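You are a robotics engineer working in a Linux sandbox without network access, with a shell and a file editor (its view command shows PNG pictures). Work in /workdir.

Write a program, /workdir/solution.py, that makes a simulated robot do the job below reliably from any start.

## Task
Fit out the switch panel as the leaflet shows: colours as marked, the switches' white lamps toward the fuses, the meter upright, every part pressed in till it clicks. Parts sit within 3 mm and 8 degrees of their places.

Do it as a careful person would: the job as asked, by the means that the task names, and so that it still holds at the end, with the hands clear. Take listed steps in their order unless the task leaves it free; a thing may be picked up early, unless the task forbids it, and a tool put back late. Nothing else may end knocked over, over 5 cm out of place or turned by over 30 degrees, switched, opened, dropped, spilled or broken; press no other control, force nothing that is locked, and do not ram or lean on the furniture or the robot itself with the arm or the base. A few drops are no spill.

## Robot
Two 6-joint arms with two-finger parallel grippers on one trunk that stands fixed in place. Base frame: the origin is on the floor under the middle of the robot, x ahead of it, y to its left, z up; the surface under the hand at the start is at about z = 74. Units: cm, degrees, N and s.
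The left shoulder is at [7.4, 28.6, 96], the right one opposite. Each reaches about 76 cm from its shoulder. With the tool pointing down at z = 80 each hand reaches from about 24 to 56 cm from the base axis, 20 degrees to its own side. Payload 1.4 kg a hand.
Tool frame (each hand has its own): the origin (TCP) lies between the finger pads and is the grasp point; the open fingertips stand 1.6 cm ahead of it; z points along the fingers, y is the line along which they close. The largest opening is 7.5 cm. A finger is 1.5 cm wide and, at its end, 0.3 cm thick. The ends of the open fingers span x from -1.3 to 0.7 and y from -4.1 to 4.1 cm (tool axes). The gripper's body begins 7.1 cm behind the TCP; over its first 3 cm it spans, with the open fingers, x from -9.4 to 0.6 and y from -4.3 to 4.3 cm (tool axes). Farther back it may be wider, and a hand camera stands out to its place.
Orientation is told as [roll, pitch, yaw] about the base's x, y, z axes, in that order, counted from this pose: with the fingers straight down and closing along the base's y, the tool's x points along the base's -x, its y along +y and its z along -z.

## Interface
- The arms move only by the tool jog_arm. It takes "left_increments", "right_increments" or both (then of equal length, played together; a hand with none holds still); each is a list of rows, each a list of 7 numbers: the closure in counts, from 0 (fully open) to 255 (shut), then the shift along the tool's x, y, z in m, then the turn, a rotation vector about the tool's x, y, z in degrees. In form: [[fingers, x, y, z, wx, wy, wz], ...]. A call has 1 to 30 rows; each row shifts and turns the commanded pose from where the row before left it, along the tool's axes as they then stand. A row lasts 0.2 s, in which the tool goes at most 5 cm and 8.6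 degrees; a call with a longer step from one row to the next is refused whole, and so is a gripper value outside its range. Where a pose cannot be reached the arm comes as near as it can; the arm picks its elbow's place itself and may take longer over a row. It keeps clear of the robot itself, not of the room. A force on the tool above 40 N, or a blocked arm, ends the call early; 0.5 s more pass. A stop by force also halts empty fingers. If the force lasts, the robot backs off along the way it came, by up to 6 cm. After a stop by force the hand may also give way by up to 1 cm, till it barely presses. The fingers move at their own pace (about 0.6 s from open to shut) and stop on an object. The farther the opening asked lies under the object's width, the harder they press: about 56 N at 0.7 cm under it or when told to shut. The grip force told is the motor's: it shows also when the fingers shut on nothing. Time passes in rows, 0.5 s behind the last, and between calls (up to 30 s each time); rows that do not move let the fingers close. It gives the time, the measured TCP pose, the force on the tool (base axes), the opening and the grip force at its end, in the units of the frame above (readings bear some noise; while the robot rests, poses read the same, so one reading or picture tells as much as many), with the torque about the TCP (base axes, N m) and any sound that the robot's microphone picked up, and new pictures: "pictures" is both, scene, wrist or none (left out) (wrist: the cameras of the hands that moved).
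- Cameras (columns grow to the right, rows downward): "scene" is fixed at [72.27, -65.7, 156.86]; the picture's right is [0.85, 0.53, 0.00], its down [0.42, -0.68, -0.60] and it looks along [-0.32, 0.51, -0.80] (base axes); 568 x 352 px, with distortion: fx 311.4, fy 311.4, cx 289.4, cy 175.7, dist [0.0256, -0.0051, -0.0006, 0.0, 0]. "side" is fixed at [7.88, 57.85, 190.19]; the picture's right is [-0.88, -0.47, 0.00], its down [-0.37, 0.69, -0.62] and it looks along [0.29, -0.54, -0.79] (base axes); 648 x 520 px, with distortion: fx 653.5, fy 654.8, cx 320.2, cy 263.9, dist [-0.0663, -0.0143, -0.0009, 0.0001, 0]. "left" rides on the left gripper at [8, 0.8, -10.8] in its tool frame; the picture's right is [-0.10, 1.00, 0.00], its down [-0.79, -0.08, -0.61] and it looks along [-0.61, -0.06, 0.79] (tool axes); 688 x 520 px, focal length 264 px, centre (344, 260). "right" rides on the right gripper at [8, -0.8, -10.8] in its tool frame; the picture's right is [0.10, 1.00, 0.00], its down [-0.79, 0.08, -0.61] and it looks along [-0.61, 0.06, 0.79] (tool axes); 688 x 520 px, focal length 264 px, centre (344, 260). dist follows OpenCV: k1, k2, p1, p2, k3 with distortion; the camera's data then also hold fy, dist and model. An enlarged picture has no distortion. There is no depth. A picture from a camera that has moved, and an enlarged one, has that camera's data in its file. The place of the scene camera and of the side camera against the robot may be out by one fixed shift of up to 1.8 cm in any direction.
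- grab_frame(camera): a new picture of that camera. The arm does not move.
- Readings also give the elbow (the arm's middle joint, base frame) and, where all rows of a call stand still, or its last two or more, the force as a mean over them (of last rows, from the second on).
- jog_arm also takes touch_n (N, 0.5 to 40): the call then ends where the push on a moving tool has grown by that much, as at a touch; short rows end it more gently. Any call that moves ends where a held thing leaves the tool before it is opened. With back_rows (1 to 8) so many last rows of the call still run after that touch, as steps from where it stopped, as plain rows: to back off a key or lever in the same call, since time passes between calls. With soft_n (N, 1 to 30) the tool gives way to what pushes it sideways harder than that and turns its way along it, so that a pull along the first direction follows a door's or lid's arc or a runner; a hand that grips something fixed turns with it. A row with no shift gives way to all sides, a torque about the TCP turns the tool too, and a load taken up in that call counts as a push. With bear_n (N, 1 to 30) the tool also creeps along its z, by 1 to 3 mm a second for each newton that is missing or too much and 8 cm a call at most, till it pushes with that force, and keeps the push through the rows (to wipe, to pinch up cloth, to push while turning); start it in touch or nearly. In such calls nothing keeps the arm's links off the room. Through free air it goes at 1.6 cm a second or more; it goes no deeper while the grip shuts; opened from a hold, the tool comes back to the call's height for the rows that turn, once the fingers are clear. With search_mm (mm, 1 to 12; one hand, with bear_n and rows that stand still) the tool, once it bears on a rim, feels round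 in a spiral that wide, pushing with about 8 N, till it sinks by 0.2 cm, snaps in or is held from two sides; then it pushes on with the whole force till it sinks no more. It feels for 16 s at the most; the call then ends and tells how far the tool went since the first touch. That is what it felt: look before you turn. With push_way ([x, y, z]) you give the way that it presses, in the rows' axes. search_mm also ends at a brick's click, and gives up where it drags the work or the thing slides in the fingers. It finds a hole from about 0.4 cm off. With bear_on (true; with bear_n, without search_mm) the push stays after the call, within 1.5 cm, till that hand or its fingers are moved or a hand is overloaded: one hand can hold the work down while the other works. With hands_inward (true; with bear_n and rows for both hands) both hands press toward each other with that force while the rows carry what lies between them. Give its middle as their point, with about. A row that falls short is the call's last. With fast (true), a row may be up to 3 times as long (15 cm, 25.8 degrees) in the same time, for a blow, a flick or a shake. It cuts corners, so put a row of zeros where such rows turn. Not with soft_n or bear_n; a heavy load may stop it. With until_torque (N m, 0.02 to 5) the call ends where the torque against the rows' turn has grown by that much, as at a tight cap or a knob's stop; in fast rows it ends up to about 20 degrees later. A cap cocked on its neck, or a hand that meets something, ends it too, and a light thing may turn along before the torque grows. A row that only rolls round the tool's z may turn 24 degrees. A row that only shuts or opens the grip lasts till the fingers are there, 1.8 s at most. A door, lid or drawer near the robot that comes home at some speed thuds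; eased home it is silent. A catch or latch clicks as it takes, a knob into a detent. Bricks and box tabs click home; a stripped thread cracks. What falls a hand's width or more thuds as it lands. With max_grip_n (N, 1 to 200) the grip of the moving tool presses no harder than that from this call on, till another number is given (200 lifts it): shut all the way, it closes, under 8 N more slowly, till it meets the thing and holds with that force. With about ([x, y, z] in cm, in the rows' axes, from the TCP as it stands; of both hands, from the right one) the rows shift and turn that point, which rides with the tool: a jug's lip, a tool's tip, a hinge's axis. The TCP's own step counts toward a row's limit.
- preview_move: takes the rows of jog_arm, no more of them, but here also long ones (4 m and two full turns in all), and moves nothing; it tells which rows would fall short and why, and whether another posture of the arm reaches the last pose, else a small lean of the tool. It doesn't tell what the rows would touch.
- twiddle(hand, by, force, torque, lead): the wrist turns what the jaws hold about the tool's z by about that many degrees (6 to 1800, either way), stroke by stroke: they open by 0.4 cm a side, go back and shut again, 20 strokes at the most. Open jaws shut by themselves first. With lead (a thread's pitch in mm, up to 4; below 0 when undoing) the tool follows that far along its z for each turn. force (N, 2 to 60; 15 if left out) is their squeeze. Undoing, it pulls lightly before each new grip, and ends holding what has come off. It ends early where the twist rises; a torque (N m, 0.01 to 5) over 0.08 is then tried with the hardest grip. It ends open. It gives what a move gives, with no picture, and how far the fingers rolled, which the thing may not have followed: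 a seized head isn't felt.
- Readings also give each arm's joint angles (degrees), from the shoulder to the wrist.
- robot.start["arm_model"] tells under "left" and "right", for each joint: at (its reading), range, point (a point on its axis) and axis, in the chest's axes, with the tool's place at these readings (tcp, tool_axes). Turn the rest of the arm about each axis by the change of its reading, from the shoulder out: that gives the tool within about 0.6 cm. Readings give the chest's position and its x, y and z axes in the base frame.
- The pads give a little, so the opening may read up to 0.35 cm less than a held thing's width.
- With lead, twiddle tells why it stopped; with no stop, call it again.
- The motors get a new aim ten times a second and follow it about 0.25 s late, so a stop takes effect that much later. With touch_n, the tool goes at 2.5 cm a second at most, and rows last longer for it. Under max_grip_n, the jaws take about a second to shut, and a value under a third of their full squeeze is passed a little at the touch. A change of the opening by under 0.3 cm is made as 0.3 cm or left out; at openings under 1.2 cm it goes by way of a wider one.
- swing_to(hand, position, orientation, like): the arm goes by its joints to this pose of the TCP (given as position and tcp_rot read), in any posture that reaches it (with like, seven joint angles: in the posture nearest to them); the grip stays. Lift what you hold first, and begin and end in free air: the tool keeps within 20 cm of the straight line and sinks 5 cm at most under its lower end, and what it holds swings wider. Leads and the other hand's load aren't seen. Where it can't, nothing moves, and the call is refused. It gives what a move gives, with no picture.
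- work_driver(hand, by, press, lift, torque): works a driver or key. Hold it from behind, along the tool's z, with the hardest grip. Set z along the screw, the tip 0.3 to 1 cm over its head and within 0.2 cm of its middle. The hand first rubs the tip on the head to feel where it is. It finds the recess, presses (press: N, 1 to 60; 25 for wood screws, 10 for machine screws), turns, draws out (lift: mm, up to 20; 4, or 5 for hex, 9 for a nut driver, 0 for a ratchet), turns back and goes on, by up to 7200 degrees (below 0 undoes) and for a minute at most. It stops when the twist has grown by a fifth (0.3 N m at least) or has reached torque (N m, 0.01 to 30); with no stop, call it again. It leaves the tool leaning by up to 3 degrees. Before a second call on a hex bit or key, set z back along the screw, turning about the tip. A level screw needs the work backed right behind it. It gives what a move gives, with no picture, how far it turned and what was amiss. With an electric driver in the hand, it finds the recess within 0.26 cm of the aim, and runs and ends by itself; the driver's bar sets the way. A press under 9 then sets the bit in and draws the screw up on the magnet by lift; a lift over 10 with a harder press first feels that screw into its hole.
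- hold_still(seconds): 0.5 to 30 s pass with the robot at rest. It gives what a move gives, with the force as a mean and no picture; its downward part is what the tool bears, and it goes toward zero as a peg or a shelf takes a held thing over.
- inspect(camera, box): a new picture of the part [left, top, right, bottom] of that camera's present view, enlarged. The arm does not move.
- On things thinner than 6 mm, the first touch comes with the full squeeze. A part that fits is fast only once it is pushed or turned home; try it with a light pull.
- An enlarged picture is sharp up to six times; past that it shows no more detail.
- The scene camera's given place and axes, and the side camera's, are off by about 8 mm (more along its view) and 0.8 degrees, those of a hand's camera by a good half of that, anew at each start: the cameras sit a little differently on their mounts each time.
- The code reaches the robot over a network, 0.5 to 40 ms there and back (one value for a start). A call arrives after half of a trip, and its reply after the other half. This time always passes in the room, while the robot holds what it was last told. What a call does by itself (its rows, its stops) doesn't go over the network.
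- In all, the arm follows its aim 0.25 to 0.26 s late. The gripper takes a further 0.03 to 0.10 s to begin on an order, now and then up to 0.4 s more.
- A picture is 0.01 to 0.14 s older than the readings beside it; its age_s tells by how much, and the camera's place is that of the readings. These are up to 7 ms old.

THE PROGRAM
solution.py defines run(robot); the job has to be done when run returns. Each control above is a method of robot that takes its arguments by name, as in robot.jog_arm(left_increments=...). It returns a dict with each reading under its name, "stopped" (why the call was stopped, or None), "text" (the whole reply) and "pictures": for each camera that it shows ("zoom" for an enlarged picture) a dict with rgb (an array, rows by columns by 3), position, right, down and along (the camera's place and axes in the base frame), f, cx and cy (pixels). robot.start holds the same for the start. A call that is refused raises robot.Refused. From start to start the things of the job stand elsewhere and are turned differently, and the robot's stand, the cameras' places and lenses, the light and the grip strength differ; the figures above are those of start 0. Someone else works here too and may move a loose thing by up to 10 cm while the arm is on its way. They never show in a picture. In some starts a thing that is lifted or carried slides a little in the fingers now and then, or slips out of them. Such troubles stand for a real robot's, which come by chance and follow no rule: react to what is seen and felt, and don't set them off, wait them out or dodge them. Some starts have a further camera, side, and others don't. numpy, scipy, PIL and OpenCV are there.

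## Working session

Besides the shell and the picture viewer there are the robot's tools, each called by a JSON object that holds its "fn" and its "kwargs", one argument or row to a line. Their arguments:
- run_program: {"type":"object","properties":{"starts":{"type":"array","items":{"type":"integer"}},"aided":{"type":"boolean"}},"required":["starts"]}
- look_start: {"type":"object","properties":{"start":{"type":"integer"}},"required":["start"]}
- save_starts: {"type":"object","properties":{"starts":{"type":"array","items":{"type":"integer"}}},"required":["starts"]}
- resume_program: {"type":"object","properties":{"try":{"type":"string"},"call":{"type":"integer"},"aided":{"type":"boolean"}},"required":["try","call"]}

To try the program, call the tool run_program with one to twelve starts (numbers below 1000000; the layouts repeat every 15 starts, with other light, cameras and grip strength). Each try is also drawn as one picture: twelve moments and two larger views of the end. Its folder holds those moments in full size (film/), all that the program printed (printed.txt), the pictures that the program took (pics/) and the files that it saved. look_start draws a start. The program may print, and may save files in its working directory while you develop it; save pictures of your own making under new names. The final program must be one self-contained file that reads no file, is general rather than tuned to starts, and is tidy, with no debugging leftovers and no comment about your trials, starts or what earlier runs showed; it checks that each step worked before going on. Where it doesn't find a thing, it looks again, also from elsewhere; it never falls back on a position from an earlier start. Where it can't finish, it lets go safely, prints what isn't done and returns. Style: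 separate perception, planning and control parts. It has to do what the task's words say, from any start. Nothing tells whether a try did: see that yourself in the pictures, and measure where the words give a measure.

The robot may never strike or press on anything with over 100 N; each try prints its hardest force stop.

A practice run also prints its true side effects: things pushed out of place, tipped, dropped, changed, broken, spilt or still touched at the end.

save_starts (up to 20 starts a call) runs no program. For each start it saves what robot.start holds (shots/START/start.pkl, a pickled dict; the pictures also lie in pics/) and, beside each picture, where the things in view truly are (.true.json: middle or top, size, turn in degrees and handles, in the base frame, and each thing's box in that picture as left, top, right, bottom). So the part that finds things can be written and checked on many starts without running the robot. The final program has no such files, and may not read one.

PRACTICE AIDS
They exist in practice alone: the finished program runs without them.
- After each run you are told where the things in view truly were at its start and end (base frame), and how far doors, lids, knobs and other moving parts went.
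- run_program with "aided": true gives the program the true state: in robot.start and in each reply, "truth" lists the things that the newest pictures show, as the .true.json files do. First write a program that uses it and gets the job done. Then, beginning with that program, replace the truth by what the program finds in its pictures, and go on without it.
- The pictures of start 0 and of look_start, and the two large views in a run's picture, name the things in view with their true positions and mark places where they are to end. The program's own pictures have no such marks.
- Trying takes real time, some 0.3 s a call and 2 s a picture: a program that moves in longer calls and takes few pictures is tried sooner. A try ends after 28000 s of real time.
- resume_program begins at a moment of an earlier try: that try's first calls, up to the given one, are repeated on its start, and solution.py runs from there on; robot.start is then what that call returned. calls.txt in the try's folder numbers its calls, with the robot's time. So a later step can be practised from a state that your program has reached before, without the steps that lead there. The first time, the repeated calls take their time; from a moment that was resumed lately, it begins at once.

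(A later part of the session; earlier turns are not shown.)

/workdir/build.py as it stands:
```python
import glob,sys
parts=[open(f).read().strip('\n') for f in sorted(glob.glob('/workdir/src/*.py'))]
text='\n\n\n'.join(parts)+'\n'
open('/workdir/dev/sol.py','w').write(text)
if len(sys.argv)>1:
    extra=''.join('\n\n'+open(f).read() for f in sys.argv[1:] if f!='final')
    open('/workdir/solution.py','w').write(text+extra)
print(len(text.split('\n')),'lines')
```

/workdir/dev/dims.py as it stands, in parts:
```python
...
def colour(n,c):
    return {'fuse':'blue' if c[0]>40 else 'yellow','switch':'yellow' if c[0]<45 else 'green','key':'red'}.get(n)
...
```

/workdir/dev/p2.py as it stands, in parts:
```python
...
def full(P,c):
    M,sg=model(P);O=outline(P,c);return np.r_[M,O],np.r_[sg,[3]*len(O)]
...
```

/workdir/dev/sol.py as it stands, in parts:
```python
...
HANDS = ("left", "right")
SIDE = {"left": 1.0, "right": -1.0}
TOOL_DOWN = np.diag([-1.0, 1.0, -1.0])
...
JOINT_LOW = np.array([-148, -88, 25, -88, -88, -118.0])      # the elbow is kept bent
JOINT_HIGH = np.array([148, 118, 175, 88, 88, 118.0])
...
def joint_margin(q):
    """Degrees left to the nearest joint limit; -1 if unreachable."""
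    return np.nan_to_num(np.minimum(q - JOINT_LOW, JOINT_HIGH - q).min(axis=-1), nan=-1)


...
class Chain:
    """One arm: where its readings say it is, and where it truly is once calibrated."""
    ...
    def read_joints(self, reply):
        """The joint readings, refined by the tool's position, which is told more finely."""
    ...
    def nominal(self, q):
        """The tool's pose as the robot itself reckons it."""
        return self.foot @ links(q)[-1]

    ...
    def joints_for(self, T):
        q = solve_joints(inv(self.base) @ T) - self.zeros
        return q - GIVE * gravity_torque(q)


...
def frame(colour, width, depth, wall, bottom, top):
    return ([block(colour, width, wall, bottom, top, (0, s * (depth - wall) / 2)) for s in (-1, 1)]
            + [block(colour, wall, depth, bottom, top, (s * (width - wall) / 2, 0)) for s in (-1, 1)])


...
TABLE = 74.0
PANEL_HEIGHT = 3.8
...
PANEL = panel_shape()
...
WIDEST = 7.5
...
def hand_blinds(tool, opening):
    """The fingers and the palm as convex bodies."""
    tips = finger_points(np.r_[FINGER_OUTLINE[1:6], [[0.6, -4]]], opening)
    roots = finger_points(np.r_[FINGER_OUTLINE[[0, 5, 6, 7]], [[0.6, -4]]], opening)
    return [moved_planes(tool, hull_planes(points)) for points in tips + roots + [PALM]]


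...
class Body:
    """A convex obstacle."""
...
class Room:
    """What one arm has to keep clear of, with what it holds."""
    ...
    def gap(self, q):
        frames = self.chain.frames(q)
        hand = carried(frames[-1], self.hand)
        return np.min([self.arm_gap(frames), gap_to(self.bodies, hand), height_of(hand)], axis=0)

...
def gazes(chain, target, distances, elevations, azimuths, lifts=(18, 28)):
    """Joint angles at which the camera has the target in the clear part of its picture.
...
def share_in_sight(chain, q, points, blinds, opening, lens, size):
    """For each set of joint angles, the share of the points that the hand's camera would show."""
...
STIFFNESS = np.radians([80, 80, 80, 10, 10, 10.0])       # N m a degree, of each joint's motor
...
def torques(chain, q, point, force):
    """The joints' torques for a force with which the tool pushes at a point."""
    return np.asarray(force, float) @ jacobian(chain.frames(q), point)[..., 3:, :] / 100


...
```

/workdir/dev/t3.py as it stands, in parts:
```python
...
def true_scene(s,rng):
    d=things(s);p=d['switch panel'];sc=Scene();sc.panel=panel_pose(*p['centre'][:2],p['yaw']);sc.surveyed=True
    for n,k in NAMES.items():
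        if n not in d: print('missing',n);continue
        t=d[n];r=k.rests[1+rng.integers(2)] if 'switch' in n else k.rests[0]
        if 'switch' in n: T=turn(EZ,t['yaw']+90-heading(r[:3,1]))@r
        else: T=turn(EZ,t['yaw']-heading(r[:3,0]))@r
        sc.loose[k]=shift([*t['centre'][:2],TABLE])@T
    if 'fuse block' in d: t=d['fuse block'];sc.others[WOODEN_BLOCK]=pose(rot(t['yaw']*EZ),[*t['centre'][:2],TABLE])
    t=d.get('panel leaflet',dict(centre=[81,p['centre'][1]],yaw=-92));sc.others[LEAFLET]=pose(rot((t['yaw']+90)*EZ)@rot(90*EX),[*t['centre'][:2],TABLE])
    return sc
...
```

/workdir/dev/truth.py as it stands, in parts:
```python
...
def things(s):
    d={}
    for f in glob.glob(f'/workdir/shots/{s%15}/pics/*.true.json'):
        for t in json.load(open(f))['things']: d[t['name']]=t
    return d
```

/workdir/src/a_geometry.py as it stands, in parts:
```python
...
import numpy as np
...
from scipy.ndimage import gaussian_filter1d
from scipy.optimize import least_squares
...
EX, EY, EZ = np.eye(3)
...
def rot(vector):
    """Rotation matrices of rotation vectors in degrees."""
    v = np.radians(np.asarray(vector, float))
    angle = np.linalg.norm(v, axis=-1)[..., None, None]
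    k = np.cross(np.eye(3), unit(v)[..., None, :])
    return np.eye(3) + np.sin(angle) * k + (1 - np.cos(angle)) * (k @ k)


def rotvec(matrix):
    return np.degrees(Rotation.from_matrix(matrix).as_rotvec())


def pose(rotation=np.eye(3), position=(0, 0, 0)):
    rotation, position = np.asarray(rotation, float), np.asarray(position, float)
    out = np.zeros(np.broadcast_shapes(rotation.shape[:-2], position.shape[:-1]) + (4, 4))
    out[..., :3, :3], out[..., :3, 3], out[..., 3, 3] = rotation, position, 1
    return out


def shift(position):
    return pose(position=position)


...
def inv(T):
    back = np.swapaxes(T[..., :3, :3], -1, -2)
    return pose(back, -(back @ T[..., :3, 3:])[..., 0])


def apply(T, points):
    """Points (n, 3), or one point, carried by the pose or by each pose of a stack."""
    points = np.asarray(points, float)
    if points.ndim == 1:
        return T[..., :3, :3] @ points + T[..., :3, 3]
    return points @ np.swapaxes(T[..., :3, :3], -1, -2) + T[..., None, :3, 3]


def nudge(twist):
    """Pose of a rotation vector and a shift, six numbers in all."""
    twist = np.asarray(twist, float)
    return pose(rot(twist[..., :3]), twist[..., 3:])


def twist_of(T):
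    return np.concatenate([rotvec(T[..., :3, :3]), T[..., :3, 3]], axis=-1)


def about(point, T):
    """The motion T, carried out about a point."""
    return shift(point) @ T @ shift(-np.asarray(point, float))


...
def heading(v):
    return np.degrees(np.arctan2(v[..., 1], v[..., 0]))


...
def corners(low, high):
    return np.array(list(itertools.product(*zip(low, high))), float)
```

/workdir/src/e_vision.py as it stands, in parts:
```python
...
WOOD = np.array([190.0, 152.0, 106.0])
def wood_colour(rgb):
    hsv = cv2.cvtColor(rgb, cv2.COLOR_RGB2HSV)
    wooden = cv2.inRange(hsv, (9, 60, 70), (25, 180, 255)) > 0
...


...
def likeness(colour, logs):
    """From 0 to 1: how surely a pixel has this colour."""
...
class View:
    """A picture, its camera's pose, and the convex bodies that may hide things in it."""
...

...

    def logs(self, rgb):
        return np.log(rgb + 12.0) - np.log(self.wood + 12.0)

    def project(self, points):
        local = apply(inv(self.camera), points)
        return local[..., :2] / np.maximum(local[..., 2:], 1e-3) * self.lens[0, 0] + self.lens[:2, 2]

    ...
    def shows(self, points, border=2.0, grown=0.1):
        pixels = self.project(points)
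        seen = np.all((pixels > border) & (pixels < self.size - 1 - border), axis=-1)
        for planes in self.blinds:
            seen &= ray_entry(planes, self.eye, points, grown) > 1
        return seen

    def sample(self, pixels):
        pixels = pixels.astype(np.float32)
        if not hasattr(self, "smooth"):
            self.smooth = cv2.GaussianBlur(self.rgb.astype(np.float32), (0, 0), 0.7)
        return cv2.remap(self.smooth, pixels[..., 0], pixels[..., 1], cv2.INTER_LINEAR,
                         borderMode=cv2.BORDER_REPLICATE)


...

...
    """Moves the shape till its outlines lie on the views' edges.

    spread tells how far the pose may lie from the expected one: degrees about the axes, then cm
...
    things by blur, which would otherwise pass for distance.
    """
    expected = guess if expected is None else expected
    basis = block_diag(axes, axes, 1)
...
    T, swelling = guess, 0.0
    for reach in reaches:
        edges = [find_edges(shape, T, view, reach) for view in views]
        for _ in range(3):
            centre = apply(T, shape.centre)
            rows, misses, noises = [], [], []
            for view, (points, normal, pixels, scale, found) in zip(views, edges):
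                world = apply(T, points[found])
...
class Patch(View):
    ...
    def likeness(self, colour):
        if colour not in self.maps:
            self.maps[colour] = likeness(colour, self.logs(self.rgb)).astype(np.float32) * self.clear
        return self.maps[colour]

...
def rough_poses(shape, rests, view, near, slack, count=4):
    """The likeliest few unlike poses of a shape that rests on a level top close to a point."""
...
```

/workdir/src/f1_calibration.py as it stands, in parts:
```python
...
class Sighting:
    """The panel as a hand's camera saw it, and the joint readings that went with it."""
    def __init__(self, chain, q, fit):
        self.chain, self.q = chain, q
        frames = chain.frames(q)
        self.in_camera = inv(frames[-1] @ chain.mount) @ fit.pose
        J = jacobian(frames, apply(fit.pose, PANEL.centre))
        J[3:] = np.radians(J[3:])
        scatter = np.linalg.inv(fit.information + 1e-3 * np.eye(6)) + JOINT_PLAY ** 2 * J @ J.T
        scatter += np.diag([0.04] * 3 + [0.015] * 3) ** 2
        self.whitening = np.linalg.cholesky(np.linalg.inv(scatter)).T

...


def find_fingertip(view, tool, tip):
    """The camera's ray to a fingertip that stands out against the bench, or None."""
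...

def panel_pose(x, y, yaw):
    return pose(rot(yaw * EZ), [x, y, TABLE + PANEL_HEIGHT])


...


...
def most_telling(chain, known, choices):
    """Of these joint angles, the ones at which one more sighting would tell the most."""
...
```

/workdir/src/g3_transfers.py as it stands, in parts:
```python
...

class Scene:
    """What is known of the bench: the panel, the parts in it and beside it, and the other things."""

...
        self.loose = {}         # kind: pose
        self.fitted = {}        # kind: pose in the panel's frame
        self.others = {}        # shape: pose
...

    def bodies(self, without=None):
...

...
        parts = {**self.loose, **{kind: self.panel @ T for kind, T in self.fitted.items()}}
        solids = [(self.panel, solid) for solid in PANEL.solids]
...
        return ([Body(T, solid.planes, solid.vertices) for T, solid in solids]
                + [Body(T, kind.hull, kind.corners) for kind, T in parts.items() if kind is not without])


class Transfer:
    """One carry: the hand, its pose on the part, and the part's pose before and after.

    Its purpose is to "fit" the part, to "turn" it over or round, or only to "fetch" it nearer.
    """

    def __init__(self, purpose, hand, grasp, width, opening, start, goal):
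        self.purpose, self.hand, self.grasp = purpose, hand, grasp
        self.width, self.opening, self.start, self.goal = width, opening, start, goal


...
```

```bash
cd /workdir && cat > src/h_control.py <<'E'
# =============================================================================================
# Control: one arm
# =============================================================================================

FRICTION_LAG = np.array([0.35, 1.15, 0.45, 0.75, 0.55, 0.5])     # degrees a joint trails its aim
SAG = np.array([0, 0, 0.3, 0, 0, 0])                             # degrees it settles below its aim
SHAKE = 2 * FRICTION_LAG * [1, 1, -1, -1, 1, 1]
YIELD = np.array([0.01, 0.033, 0.033, 0.35, 0.4, 0.4])           # degrees a N m of a push, unread
NO_FORCE = np.zeros(3)


class Setback(Exception):
    """A step did not work out."""


class Arm:
    """Drives one arm in joint space, and keeps track of what it has been told.

    The joints are soft: an aim beyond a contact is a force, and a shake frees them of friction.
    """

    def __init__(self, robot, hand, pair):
        self.robot, self.hand, self.pair = robot, hand, pair
        self.chain = Chain(robot.start, hand)
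        self.wood = WOOD
        self.closure = 0
        self.load = None        # points of a held part, in the tool's frame
        self.clicks = 0
        self.note(robot.start)
        self.aim = self.q

    def note(self, reply):
        self.reply = reply
        self.q = self.chain.read_joints(reply)
        self.opening = reply[self.hand + "_opening"]

    @property
    def tool(self):
        return self.chain.tool(self.q)

    def reset_aim(self):
        """Makes the last joint readings the robot's aim, whatever it was before."""
        self.aim = np.clip(self.q, JOINT_LOW - 1, JOINT_HIGH + 1)
        T = self.chain.nominal(self.aim)
        angles = Rotation.from_matrix(T[:3, :3] @ TOOL_DOWN).as_euler("xyz", degrees=True)
        try:
            self.note(self.robot.swing_to(hand=self.hand, position=T[:3, 3].tolist(),
                                          orientation=angles.tolist(),
                                          like=list(self.reply[self.hand + "_joint angles"])))
        except self.robot.Refused as refusal:
            print(f"The {self.hand} arm keeps its aim: {refusal}")

    def play(self, aims, **options):
        """Runs through joint aims, one a row."""
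        if not np.all(np.isfinite(aims)):
            raise Setback("a pose is out of reach")
        for first in range(0, len(aims), 30):
            chunk = np.array(aims[first:first + 30])
            poses = self.chain.nominal(np.r_[[self.aim], chunk])
            rows = [[int(self.closure), *(step[3:] / 100).tolist(), *step[:3].tolist()]
                    for step in twist_of(inv(poses[:-1]) @ poses[1:])]
            reply = self.robot.jog_arm(**{self.hand + "_increments": rows}, **options)
            self.note(reply)
            self.aim = chunk[-1]
            self.clicks += "click" in reply["text"]
            if reply["stopped"] or "out of reach" in reply["text"]:
                for arm in self.pair.values():
                    arm.note(reply)
                    arm.reset_aim()
                raise Setback(reply["stopped"] or "a pose is out of reach")

    def paced(self, waypoints, step):
        """Aims along straight legs in joint space, at most step cm and 2 step degrees apart."""
        if not np.all(np.isfinite(waypoints)):
            raise Setback("a pose is out of reach")
        legs = zip([self.aim] + list(waypoints), waypoints)
        path = np.concatenate([[self.aim]] + [np.linspace(a, b, 61)[1:] for a, b in legs])
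        poses = self.chain.nominal(path)
        moves = twist_of(inv(poses[:-1]) @ poses[1:])
        effort = np.r_[0, np.cumsum(np.maximum(np.linalg.norm(moves[:, :3], axis=1) / 2,
                                               np.linalg.norm(moves[:, 3:], axis=1)) / step + 1e-9)]
        count = int(effort[-1]) + 2
        weights = np.minimum(np.minimum(np.arange(count), np.arange(count)[::-1]) + 1, 2)
        marks = np.cumsum(weights) / weights.sum() * effort[-1]
        return list(np.stack([np.interp(marks, effort, joint) for joint in path.T], axis=1))

    def move(self, waypoints, settle=True, step=3.8):
        """Goes through joint angles in free air."""
        aims = self.paced([q - SAG for q in waypoints], step)
        self.play(aims + [aims[-1] + (-1) ** i * (1 - i / 12) * SHAKE for i in range(13 * settle)])

    def aim_for(self, T, force=NO_FORCE, point=None):
        """The aim at which the tool, standing at T, pushes with this force at a point."""
        q = self.chain.joints_for(T)
        load = torques(self.chain, q, T[:3, 3] if point is None else point, force)
        return q + load * (1 / STIFFNESS + YIELD) - SAG

    def pushing_tool(self, force, point):
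        """The tool's pose while it pushes so."""
        return self.chain.tool(self.q - YIELD * torques(self.chain, self.q, point, force))

    def glide(self, legs, shake=0.5, rest=6):
        """Goes slowly through pairs of an aim and a number of rows, under a shake that dies away."""
        aims = [self.aim]
        for aim, rows in legs:
            aims += list(np.linspace(aims[-1], aim, rows + 1)[1:])
        shakes = np.r_[np.full(len(aims) - 1, shake), np.linspace(shake, 0, rest + 1)[1:]]
        aims = aims[1:] + [aims[-1]] * rest
        self.play([aim + (-1) ** i * size * SHAKE for i, (aim, size) in enumerate(zip(aims, shakes))])

    def slide_to(self, T, force=NO_FORCE, point=None, pace=0.4):
        """Takes the tool along a straight line, and ends pushing with a force."""
        start = self.chain.tool(self.aim + SAG)
        change = np.r_[rotvec(T[:3, :3] @ start[:3, :3].T), T[:3, 3] - start[:3, 3]]
        rows = int(max(np.linalg.norm(change[3:]) / pace, np.linalg.norm(change[:3]) / 3)) + 3
        between = [about(start[:3, 3], nudge(change * k / rows)) @ start for k in range(1, rows)]
        aims = [self.aim_for(tool) for tool in between]
        legs = [(aim, 1) for aim in aims if np.all(np.isfinite(aim))]
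        self.glide(legs + [(self.aim_for(T), rows - len(legs)), (self.aim_for(T, force, point), 3)])

    def set_opening(self, opening, **options):
        self.closure = round(255 * np.clip(1 - opening / WIDEST, 0, 1))
        self.play([self.aim] * 3, **options)

    def view(self, picture):
        lens = np.array([[picture["f"], 0, picture["cx"] - 0.5], [0, picture["f"], picture["cy"] - 0.5],
                         [0, 0, 1]])
        tool = self.tool
        return View(np.asarray(picture["rgb"]), lens, tool @ self.chain.mount, self.wood,
                    hand_blinds(tool, self.opening))

    def framing(self):
        """The geometry of the camera's whole view from here, without taking a picture."""
        return self.view(self.robot.start["pictures"][self.hand])

    def look(self):
        return self.view(self.robot.grab_frame(camera=self.hand)["pictures"][self.hand])

    def look_at(self, points, border=8):
        """An enlarged view of these points."""
        whole = self.framing()
        pixels = np.clip(whole.project(points), 0, whole.size)
        middle = (pixels.min(axis=0) + pixels.max(axis=0)) / 2
        zoom = np.clip(np.min(whole.size / (np.ptp(pixels, axis=0) + 2 * border)), 1.05, 6)
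        half = whole.size / zoom / 2
        middle = np.clip(middle, half, whole.size - half)
        box = np.r_[np.ceil(middle - half), np.floor(middle + half)].astype(int).tolist()
        return self.view(self.robot.inspect(camera=self.hand, box=box)["pictures"]["zoom"])
E
cat > src/f2_finding.py <<'E'
# =============================================================================================
# Perception: finding things on the bench
# =============================================================================================

MAP_STEP = 0.25
MAP_X, MAP_Y = np.arange(18, 92, MAP_STEP), np.arange(-74, 60, MAP_STEP)


def map_points(height):
    return np.stack(np.broadcast_arrays(MAP_X[:, None], MAP_Y, height), axis=-1)


def level_map(view, height, blinds=()):
    """The view's colours on a level grid over the bench, and where the view shows that grid."""
    points = map_points(height)
    seen = view.with_blinds(blinds).shows(points.reshape(-1, 3), grown=0.4).reshape(points.shape[:2])
    return view.logs(view.sample(np.clip(view.project(points), -9, 9999))), seen


def find_panel(view):
    """The panel's fit in a wide view, or None."""
    logs, seen = level_map(view, TABLE + PANEL_HEIGHT)
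    dark = likeness("black", logs) * seen * (MAP_X[:, None] > 28) * (MAP_X[:, None] < 72)
    dark = cv2.GaussianBlur(dark.astype(np.float32), (0, 0), 5 / MAP_STEP)
    near = map_points(TABLE)[np.unravel_index(dark.argmax(), dark.shape)]
    fits = [fit_shape(PANEL, guess, [view], [5, 5, 8, 3, 3, 3], (1.5, 1, 0.7, 0.4, 0.25, 0.15))
            for guess in rough_poses(PANEL, [shift(PANEL_HEIGHT * EZ)], view, near, 7, count=3)]
    best = max(fits, key=lambda fit: fit.share * (fit.count > 150))
    return best if best.share > 0.5 and best.count > 150 else None
E
python3 - <<'E'
s=open('src/e_vision.py').read()
s=s.replace('''    def logs(self, rgb):''','''    def with_blinds(self, blinds):
        return View(self.rgb, self.lens, self.camera, self.wood, self.blinds + list(blinds))

    def logs(self, rgb):''')
s=s.replace('''def fit_shape(shape, guess, views, spread, reaches=(0.4, 0.25, 0.12, 0.07, 0.05), expected=None):''','''def fit_shape(shape, guess, views, spread, reaches=(0.4, 0.25, 0.12, 0.07, 0.05), expected=None,
              axes=np.eye(3)):''').replace("degrees about the world's axes,\n    then cm along them at the shape's centre. A seventh unknown takes up the swelling of bright\n    or dark things by blur, which would otherwise pass for distance.","degrees about the axes, then cm\n    along them at the shape's centre. A seventh unknown takes up the swelling of bright or dark\n    things by blur, which would otherwise pass for distance.")
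s=s.replace("    prior = np.diag(1 / np.r_[spread, 0.5] ** 2)\n","    frame = block_diag(axes, axes, 1)\n    prior = frame @ np.diag(1 / np.r_[spread, 0.5] ** 2) @ frame.T\n")
s=s.replace("frame = block_diag","basis = block_diag").replace("prior = frame @ np.diag(1 / np.r_[spread, 0.5] ** 2) @ frame.T","prior = basis @ np.diag(1 / np.r_[spread, 0.5] ** 2) @ basis.T")
open('src/e_vision.py','w').write(s)
s=open('src/a_geometry.py').read()
s=s.replace("from scipy.ndimage","from scipy.linalg import block_diag\nfrom scipy.ndimage")
open('src/a_geometry.py','w').write(s)
s=open('src/f_calibration.py').read()
s=s.replace('''def panel_pose(x, y, yaw):
    return pose(rot(yaw * EZ), [x, y, TABLE + PANEL_HEIGHT])
''','''def panel_pose(x, y, yaw):
    return pose(rot(yaw * EZ), [x, y, TABLE + PANEL_HEIGHT])


def levelled(panel):
    return panel_pose(*panel[:2, 3], heading(panel[:3, 0]))
''').replace('''        self.whitening = np.linalg.cholesky(np.linalg.inv(scatter)).T
''','''        self.whitening = np.linalg.cholesky(np.linalg.inv(scatter)).T

    def miss(self, panel):
        """How far from the panel the arm, as now calibrated, saw it."""
        seen = self.chain.tool(self.q) @ self.chain.mount @ self.in_camera
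        return np.linalg.norm(seen[:3, 3] - panel[:3, 3])
''')
open('src/f_calibration.py','w').write(s)
E
mv src/f_calibration.py src/f1_calibration.py
cat > src/i_looking.py <<'E'
# =============================================================================================
# The job: going about and looking
# =============================================================================================

PARKED = {hand: np.array([SIDE[hand] * 35, -12, 88, 72, 0, 0]) for hand in HANDS}
PANEL_SPOTS = np.array([[x, y, 0] for x in (-13.5, -8, 0, 8, 13.5) for y in (-6.8, 6.8)], float)


class Lookout:
    """Moves the arms through free air, one at a time, and keeps the scene up to date."""

    def __init__(self, robot):
        self.arms = {}
        self.arms.update({hand: Arm(robot, hand, self.arms) for hand in HANDS})
        self.chains = [arm.chain for arm in self.arms.values()]
        self.scene = Scene()
        self.active = None

    def park(self):
        if self.active:
            self.go(self.active, PARKED[self.active.hand], settle=False)
            self.active = None

    def room(self, arm, without=None):
        return Room(arm.chain, self.scene.bodies(without), arm.opening, arm.load)

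    def go(self, arm, q, settle=True, without=None):
        """Takes an arm to these joint angles, after the other has made room."""
        if self.active is not arm:
            self.park()
            self.active = arm
        route = self.room(arm, without).route(arm.aim + SAG, q) if joint_margin(q) >= 0 else None
        if route is None:
            raise Setback("there is no free way")
        arm.move(route, settle, step=3.8 if arm.load is None else 2.5)

    def viewpoints(self, arm, points, distances, elevations, without=None):
        """Free joint angles from which the hand's camera shows these points."""
        q = gazes(arm.chain, points.mean(axis=0), distances, elevations, range(0, 360, 30))
        framing, blinds = arm.framing(), [body.planes for body in self.scene.bodies(without)]
        q = q[self.room(arm).gap(q) > 3]
        shares = share_in_sight(arm.chain, q, points, blinds if without else [], arm.opening,
                                framing.lens, framing.size)
        return q[shares >= max(0.88 * shares.max(initial=0), 0.4)]

    def overlook(self, arm, x, y):
        """A wide view of the bench around a place, from high above and from the arm's side."""
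        target = np.array([x, y, TABLE])
        way = heading(arm.chain.base[:3, 3] - target)
        q = gazes(arm.chain, target, (34, 40, 46), (50, 60, 70, 80), [way], [18])
        q = q[self.room(arm).gap(q) > 5]
        if not len(q):
            raise Setback("there is no viewpoint")
        eyes = apply(arm.chain.tool(q), arm.chain.mount[:3, 3])
        self.go(arm, q[np.argmin(np.abs(q[:, 5]) + 3 * np.linalg.norm(eyes - target - 42 * EZ, axis=1))])
        return arm.look()

    def stand_by(self):
        """Draws both arms in, and has each camera learn the bench's colour."""
        for arm in self.arms.values():
            arm.reset_aim()
            arm.move([PARKED[arm.hand]], settle=False)
        for arm in self.arms.values():
            arm.wood = wood_colour(self.overlook(arm, 45, SIDE[arm.hand] * 25).rgb)

    def seek_panel(self):
        for y, hand in ((0, "right"), (0, "left"), (-25, "right"), (25, "left")):
            fit = find_panel(self.overlook(self.arms[hand], 50, y))
            if fit:
                self.scene.panel = levelled(fit.pose)
                return
        raise Setback("the panel is not to be seen")

    def sight_panel(self, arm, lost):
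        guess = self.scene.panel
        for anew in (lost, True):
            if anew:
                fit = find_panel(arm.look())
                guess = fit.pose if fit else guess
            view = arm.look_at(apply(guess, PANEL.vertices), 14)
            fit = fit_shape(PANEL, guess, [view], [4, 4, 4, 3, 3, 3],
                            (1.5, 1, 0.7, 0.4, 0.25, 0.15, 0.08, 0.06))
            if fit.share > 0.6 and fit.count > 250:
                return Sighting(arm.chain, arm.q, fit)
        return None

    def sight_fingertips(self, arm):
        for side in {-1, 1} - {np.sign(tip[1]) for tip, _ in arm.chain.fingertips}:
            tip = np.array([0.6, side * (arm.opening / 2 + 0.185), 1.58])
            ray = find_fingertip(arm.look_at(apply(arm.tool, [tip])), arm.tool, tip)
            if ray is not None:
                arm.chain.fingertips.append((tip, ray))

    def calibrate_arms(self):
        """Has each arm view the panel from many sides; again if the sightings do not agree."""
        for _ in range(3):
            self.seek_panel()
            sightings = []
            for arm in self.arms.values():
                known = []
                choices = self.viewpoints(arm, apply(self.scene.panel, PANEL_SPOTS), (19, 26, 33), (42, 60, 78))
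                for _ in range(14):
                    q = most_telling(arm.chain, known, choices)
                    choices = choices[np.abs(choices - q).max(axis=1) > 1]
                    self.go(arm, q)
                    sighting = self.sight_panel(arm, lost=not known)
                    self.sight_fingertips(arm)
                    if sighting:
                        known.append(q)
                        sightings.append(sighting)
                        self.scene.panel = calibrate(sightings, self.scene.panel)
                    if len(known) == 10:
                        break
            if sum(sighting.miss(self.scene.panel) < 0.35 for sighting in sightings) >= 17:
                return
        raise Setback("the arms could not be calibrated")
E
python3 - <<'E'
s=open('src/g3_transfers.py').read()
i=s.index('class Scene');j=s.index('class Transfer')
s=s[:i]+'''class Scene:
    """What is known of the bench: the panel, the parts in it and beside it, and the other things."""

    def __init__(self):
        self.panel = None
        self.loose = {}         # kind: pose
        self.fitted = {}        # kind: pose in the panel's frame
        self.others = {}        # shape: pose
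        self.surveyed = False

    def bodies(self, without=None):
        """The obstacles. Till the survey is done, all the bench counts, and more of it far out."""
        if not self.surveyed:
            far = 66 if self.panel is None else self.panel[0, 3] + 14
            return [Body.box([20, -90, 0], [99, 90, TABLE + 6]), Body.box([far, -90, 0], [99, 90, TABLE + 29])]
        return self.known_bodies(without)

    def known_bodies(self, without=None):
        parts = {**self.loose, **{kind: self.panel @ T for kind, T in self.fitted.items()}}
        solids = [(self.panel, solid) for solid in PANEL.solids]
        solids += [(T, shape.solids[0]) for shape, T in self.others.items() if shape is not without]
        return ([Body(T, solid.planes, solid.vertices) for T, solid in solids]
                + [Body(T, kind.hull, kind.corners) for kind, T in parts.items() if kind is not without])


'''+s[j:]
open('src/g3_transfers.py','w').write(s)
s=open('src/e_vision.py').read()
s=s.replace("return np.median(rgb[wooden], axis=0) if wooden.mean() > 0.1 else None","return np.median(rgb[wooden], axis=0) if wooden.mean() > 0.1 else WOOD")
open('src/e_vision.py','w').write(s)
s=open('dev/t3.py').read()
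s=s.replace("sc=Scene(panel_pose(*p['centre'][:2],p['yaw']))","sc=Scene();sc.panel=panel_pose(*p['centre'][:2],p['yaw']);sc.surveyed=True")
open('dev/t3.py','w').write(s)
E
cat > dev/log.py <<'E'
import pickle,time,builtins
np.set_printoptions(precision=2,suppress=True,linewidth=190)
LOG=open('log.txt','w')
def print(*a): builtins.print(*a,file=LOG,flush=True)
def pack(v): return (v.rgb,v.lens,v.camera,v.wood,v.blinds)
E
cat > dev/y1.py <<'E'
def run(robot):
    L=Lookout(robot);t=time.time();L.stand_by();print([a.wood for a in L.arms.values()])
    global calibrate
    cal=calibrate;keep={}
    def calibrate(S,p): keep['S']=S;keep['n']=keep.get('n',0)+1;return cal(S,p)
    L.calibrate_arms();print(keep['n'],np.array([s.miss(L.scene.panel) for s in keep['S']]),L.scene.panel[:3,3],heading(L.scene.panel[:3,0]),[len(c.fingertips) for c in L.chains],time.time()-t)
    for c in L.chains: print(c.errors)
    V=[]
    for h,x,y in(('right',45,-45),('right',66,-45),('right',62,-15),('right',40,-10),('left',40,5),('left',62,5),('left',62,32),('left',42,35)):
        a=L.arms[h];v=L.overlook(a,x,y);print(h,v.eye,a.q,a.q-a.aim-SAG);V.append(pack(v))
        z=a.look_at(np.array([x,y,TABLE])+corners([-16,-20,0],[16,20,0]));V.append(pack(z))
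    L.park()
    pickle.dump(dict(errors={h:a.chain.errors for h,a in L.arms.items()},wood={h:a.wood for h,a in L.arms.items()},panel=L.scene.panel,views=V),open('survey.pkl','wb'))
E
python3 build.py dev/log.py dev/y1.py
```

```text
1700 lines
```

{"fn": "run_program", "kwargs": {
  "starts": [0,4]
}}

```text
start 0: the program ran to its end; ended at 229 s after 110 calls; force stops 0; side effects: none; picture: runs/020_start0/film.png
truly, at the start (base frame, cm): yellow panel switch middle [40.3, 19.5, 75.2], turned -166.0 degrees; orange panel fuse middle [60.8, -14.7, 74.2], turned 112.0 degrees; blue panel switch middle [34.3, -2.0, 75.2], turned 66.0 degrees; red panel fuse middle [66.6, -45.4, 74.2], turned 127.0 degrees; green panel switch middle [49.9, 25.4, 75.2], turned 95.0 degrees; blue panel fuse middle [47.5, -31.6, 74.2], turned 180.0 degrees; red panel switch middle [63.3, 0.7, 75.2], turned -47.0 degrees; yellow panel fuse middle [29.2, -27.2, 74.2], turned -131.0 degrees; volt meter middle [36.2, -38.8, 75.4], turned 109.0 degrees; round power outlet middle [46.8, -46.1, 75.5], turned -113.0 degrees; master key middle [53.5, -32.0, 74.9], turned -1.0 degrees; fuse cover middle [65.6, 18.2, 75.2], turned -97.0 degrees; switch panel middle [48.5, -10.0, 76.4], turned -90.0 degrees; fuse block middle [57.5, -36.2, 74.8], turned -90.0 degrees
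truly, at the end (base frame, cm): yellow panel switch middle [40.3, 19.5, 75.2], turned -166.0 degrees; orange panel fuse middle [60.8, -14.7, 74.2], turned 112.0 degrees; blue panel switch middle [34.3, -2.0, 75.2], turned 66.0 degrees; red panel fuse middle [66.6, -45.4, 74.2], turned 127.0 degrees; green panel switch middle [49.9, 25.4, 75.2], turned 95.0 degrees; blue panel fuse middle [47.5, -31.6, 74.2], turned 180.0 degrees; red panel switch middle [63.3, 0.7, 75.2], turned -47.0 degrees; yellow panel fuse middle [29.2, -27.2, 74.2], turned -131.0 degrees; volt meter middle [36.2, -38.8, 75.4], turned 109.0 degrees; round power outlet middle [46.8, -46.1, 75.5], turned -113.0 degrees; master key middle [53.5, -32.0, 74.9], turned -1.0 degrees; fuse cover middle [65.6, 18.2, 75.2], turned -97.0 degrees

start 4: the program ran to its end; ended at 239 s after 117 calls; force stops 0; side effects: none; picture: runs/020_start4/film.png
truly, at the start (base frame, cm): yellow panel switch middle [33.3, 17.5, 75.2], turned -158.0 degrees; orange panel fuse middle [53.8, -33.8, 74.2], turned 161.0 degrees; blue panel switch middle [70.3, 35.8, 75.2], turned -164.0 degrees; red panel fuse middle [51.0, -24.6, 74.2], turned -85.0 degrees; green panel switch middle [56.4, 26.0, 75.2], turned -107.0 degrees; blue panel fuse middle [75.3, -29.1, 74.2], turned -145.0 degrees; red panel switch middle [43.7, 29.0, 75.2], turned 136.0 degrees; yellow panel fuse middle [70.2, -20.4, 74.2], turned 34.0 degrees; volt meter middle [65.4, -1.8, 75.4], turned -129.0 degrees; round power outlet middle [41.1, -2.7, 75.5], turned 147.0 degrees; master key middle [61.8, -39.7, 74.9], turned -40.0 degrees; fuse cover middle [70.0, 15.8, 75.2], turned 96.0 degrees; switch panel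 middle [53.5, 5.0, 76.4], turned -90.0 degrees
truly, at the end (base frame, cm): yellow panel switch middle [33.3, 17.5, 75.2], turned -158.0 degrees; orange panel fuse middle [53.8, -33.8, 74.2], turned 161.0 degrees; blue panel switch middle [70.3, 35.8, 75.2], turned -164.0 degrees; red panel fuse middle [51.0, -24.6, 74.2], turned -85.0 degrees; green panel switch middle [56.4, 26.0, 75.2], turned -107.0 degrees; blue panel fuse middle [75.3, -29.1, 74.2], turned -145.0 degrees; red panel switch middle [43.7, 29.0, 75.2], turned 136.0 degrees; yellow panel fuse middle [70.2, -20.4, 74.2], turned 34.0 degrees; volt meter middle [65.4, -1.8, 75.4], turned -129.0 degrees; round power outlet middle [41.1, -2.7, 75.5], turned 147.0 degrees; master key middle [61.8, -39.7, 74.9], turned -40.0 degrees; fuse cover middle [70.0, 15.8, 75.2], turned 96.0 degrees
```

```bash
cd /workdir && for d in $(ls -d runs/* | tail -2); do echo $d; cat $d/log.txt | cut -c1-300; done
```

```text
runs/020_start0
[array([196., 163., 118.]), array([196., 152., 105.])]
20 [0.16 0.02 0.05 0.02 0.08 0.04 0.12 0.15 0.07 0.05 0.1  0.07 0.06 0.12 0.02 0.04 0.05 0.03 0.08 0.05] [47.62 -9.74 77.8 ] -89.66818353639889 [1, 2] 129.51993680000305
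[ 0.29 -1.49  0.02  0.42  0.13 -0.47  0.02  0.63 -0.03  3.65 -0.23  0.32 -0.11  0.11  0.01 -0.15 -0.34  0.13]
[-0.04 -0.61  0.05 -0.42 -0.13 -0.26  0.05 -0.06 -0.36  1.03 -0.95  0.99  0.39 -0.09  0.25 -0.29 -0.18  0.5 ]
right [ 34.27 -40.84 105.96] [-17.38  36.12  61.81  80.4    4.49  -1.8 ] [ 0.15  0.29 -0.56  0.12 -0.04  0.05]
right [ 37.43 -37.89 109.18] [-10.53  30.41  55.91  71.9    5.51  -2.1 ] [ 0.13  0.29 -0.33 -0.03 -0.06 -0.06]
right [ 37.26 -21.57 104.71] [18.16 27.85 70.12 60.2   5.31 -2.1 ] [ 0.12  0.28 -0.59  0.23  0.08 -0.03]
right [ 29.99 -15.74 106.  ] [33.51 29.8  71.48 76.88  4.1  -1.6 ] [ 0.09  0.13 -0.41  0.05  0.09  0.27]
left [ 30.77  11.93 105.78] [-38.93  36.58  61.03  78.14  -1.89   1.3 ] [ 0.06  0.31 -0.04 -0.11  0.1  -0.05]
left [ 35.05  17.22 109.21] [-26.49  28.03  58.91  68.8   -2.9    1.2 ] [ 0.05 -0.01  0.11 -0.02  0.12  0.06]
left [ 36.53  31.13 104.49] [-0.78 22.62 78.03 55.12 -3.61  1.  ] [-0.01  0.38 -0.25 -0.33  0.16  0.11]
left [ 30.64  33.43 105.72] [ 4.91 22.1  84.   70.3  -2.9   0.4 ] [ 0.09  0.47 -0.06 -0.27  0.09 -0.15]
runs/020_start4
[array([191., 153., 105.]), array([200., 156., 107.])]
20 [0.27 0.03 0.03 0.05 0.06 0.1  0.03 0.   0.13 0.04 0.06 0.06 0.02 0.04 0.08 0.05 0.05 0.04 0.04 0.07] [54.47  4.98 77.8 ] -89.73952540259732 [2, 0] 134.46941685676575
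[-0.22 -0.87 -0.18 -0.92  0.38 -0.11 -0.18 -0.12 -0.26 -4.06 -0.73 -3.8   0.27  0.01 -0.46  0.45 -0.23  0.31]
[-0.17 -0.6  -0.04  0.92 -0.38 -0.08 -0.04 -0.15 -0.16 -0.56 -1.23 -0.22 -0.43  0.18  0.2  -0.39 -0.28  0.74]
right [ 34.25 -40.79 105.88] [-17.61  32.58  68.02  80.34   5.    -0.2 ] [ 0.06  0.28 -0.23  0.04  0.04  0.21]
right [ 41.22 -38.8  104.61] [-10.78  34.69  59.97  65.78   5.89  -0.7 ] [ 0.04  0.4  -0.61  0.08 -0.03  0.13]
right [ 40.98 -20.8  100.06] [18.7  33.83 71.51 54.89  5.5  -0.9 ] [ 0.12 -0.04 -0.04 -0.15 -0.1  -0.08]
right [ 30.16 -16.01 105.91] [35.02 27.34 75.52 77.69  4.49 -0.5 ] [ 0.1   0.17 -0.2  -0.08  0.03 -0.04]
left [ 26.2   15.06 103.15] [-39.19  19.5   89.81  64.61  -3.2    4.1 ] [ 0.13 -0.14  0.81 -0.75  0.02 -0.18]
left [42.01 14.01 99.7 ] [-26.35  50.47  45.09  68.21  -3.68   5.3 ] [ 0.12 -0.41  1.57 -1.05  0.05  0.02]
left [40.17 31.42 99.8 ] [-1.13 34.21 72.58 56.87 -4.19  4.8 ] [ 0.15  0.01  0.51 -0.64  0.08 -0.18]
left [ 30.5   33.66 105.57] [ 3.88 24.07 82.29 77.51 -3.09  4.1 ] [ 0.27 -0.    0.74 -1.01  0.15  0.02]
```

```bash
cd /workdir && python3 - <<'E'
s=open('src/i_looking.py').read()
s=s.replace('''            arm.wood = wood_colour(self.overlook(arm, 45, SIDE[arm.hand] * 25).rgb)
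''','''            arm.wood = wood_colour(self.overlook(arm, 45, SIDE[arm.hand] * 25).rgb)
            self.sight_fingertips(arm)
''')
open('src/i_looking.py','w').write(s)
E
python3 build.py dev/log.py dev/y1.py
```

```text
1701 lines
```

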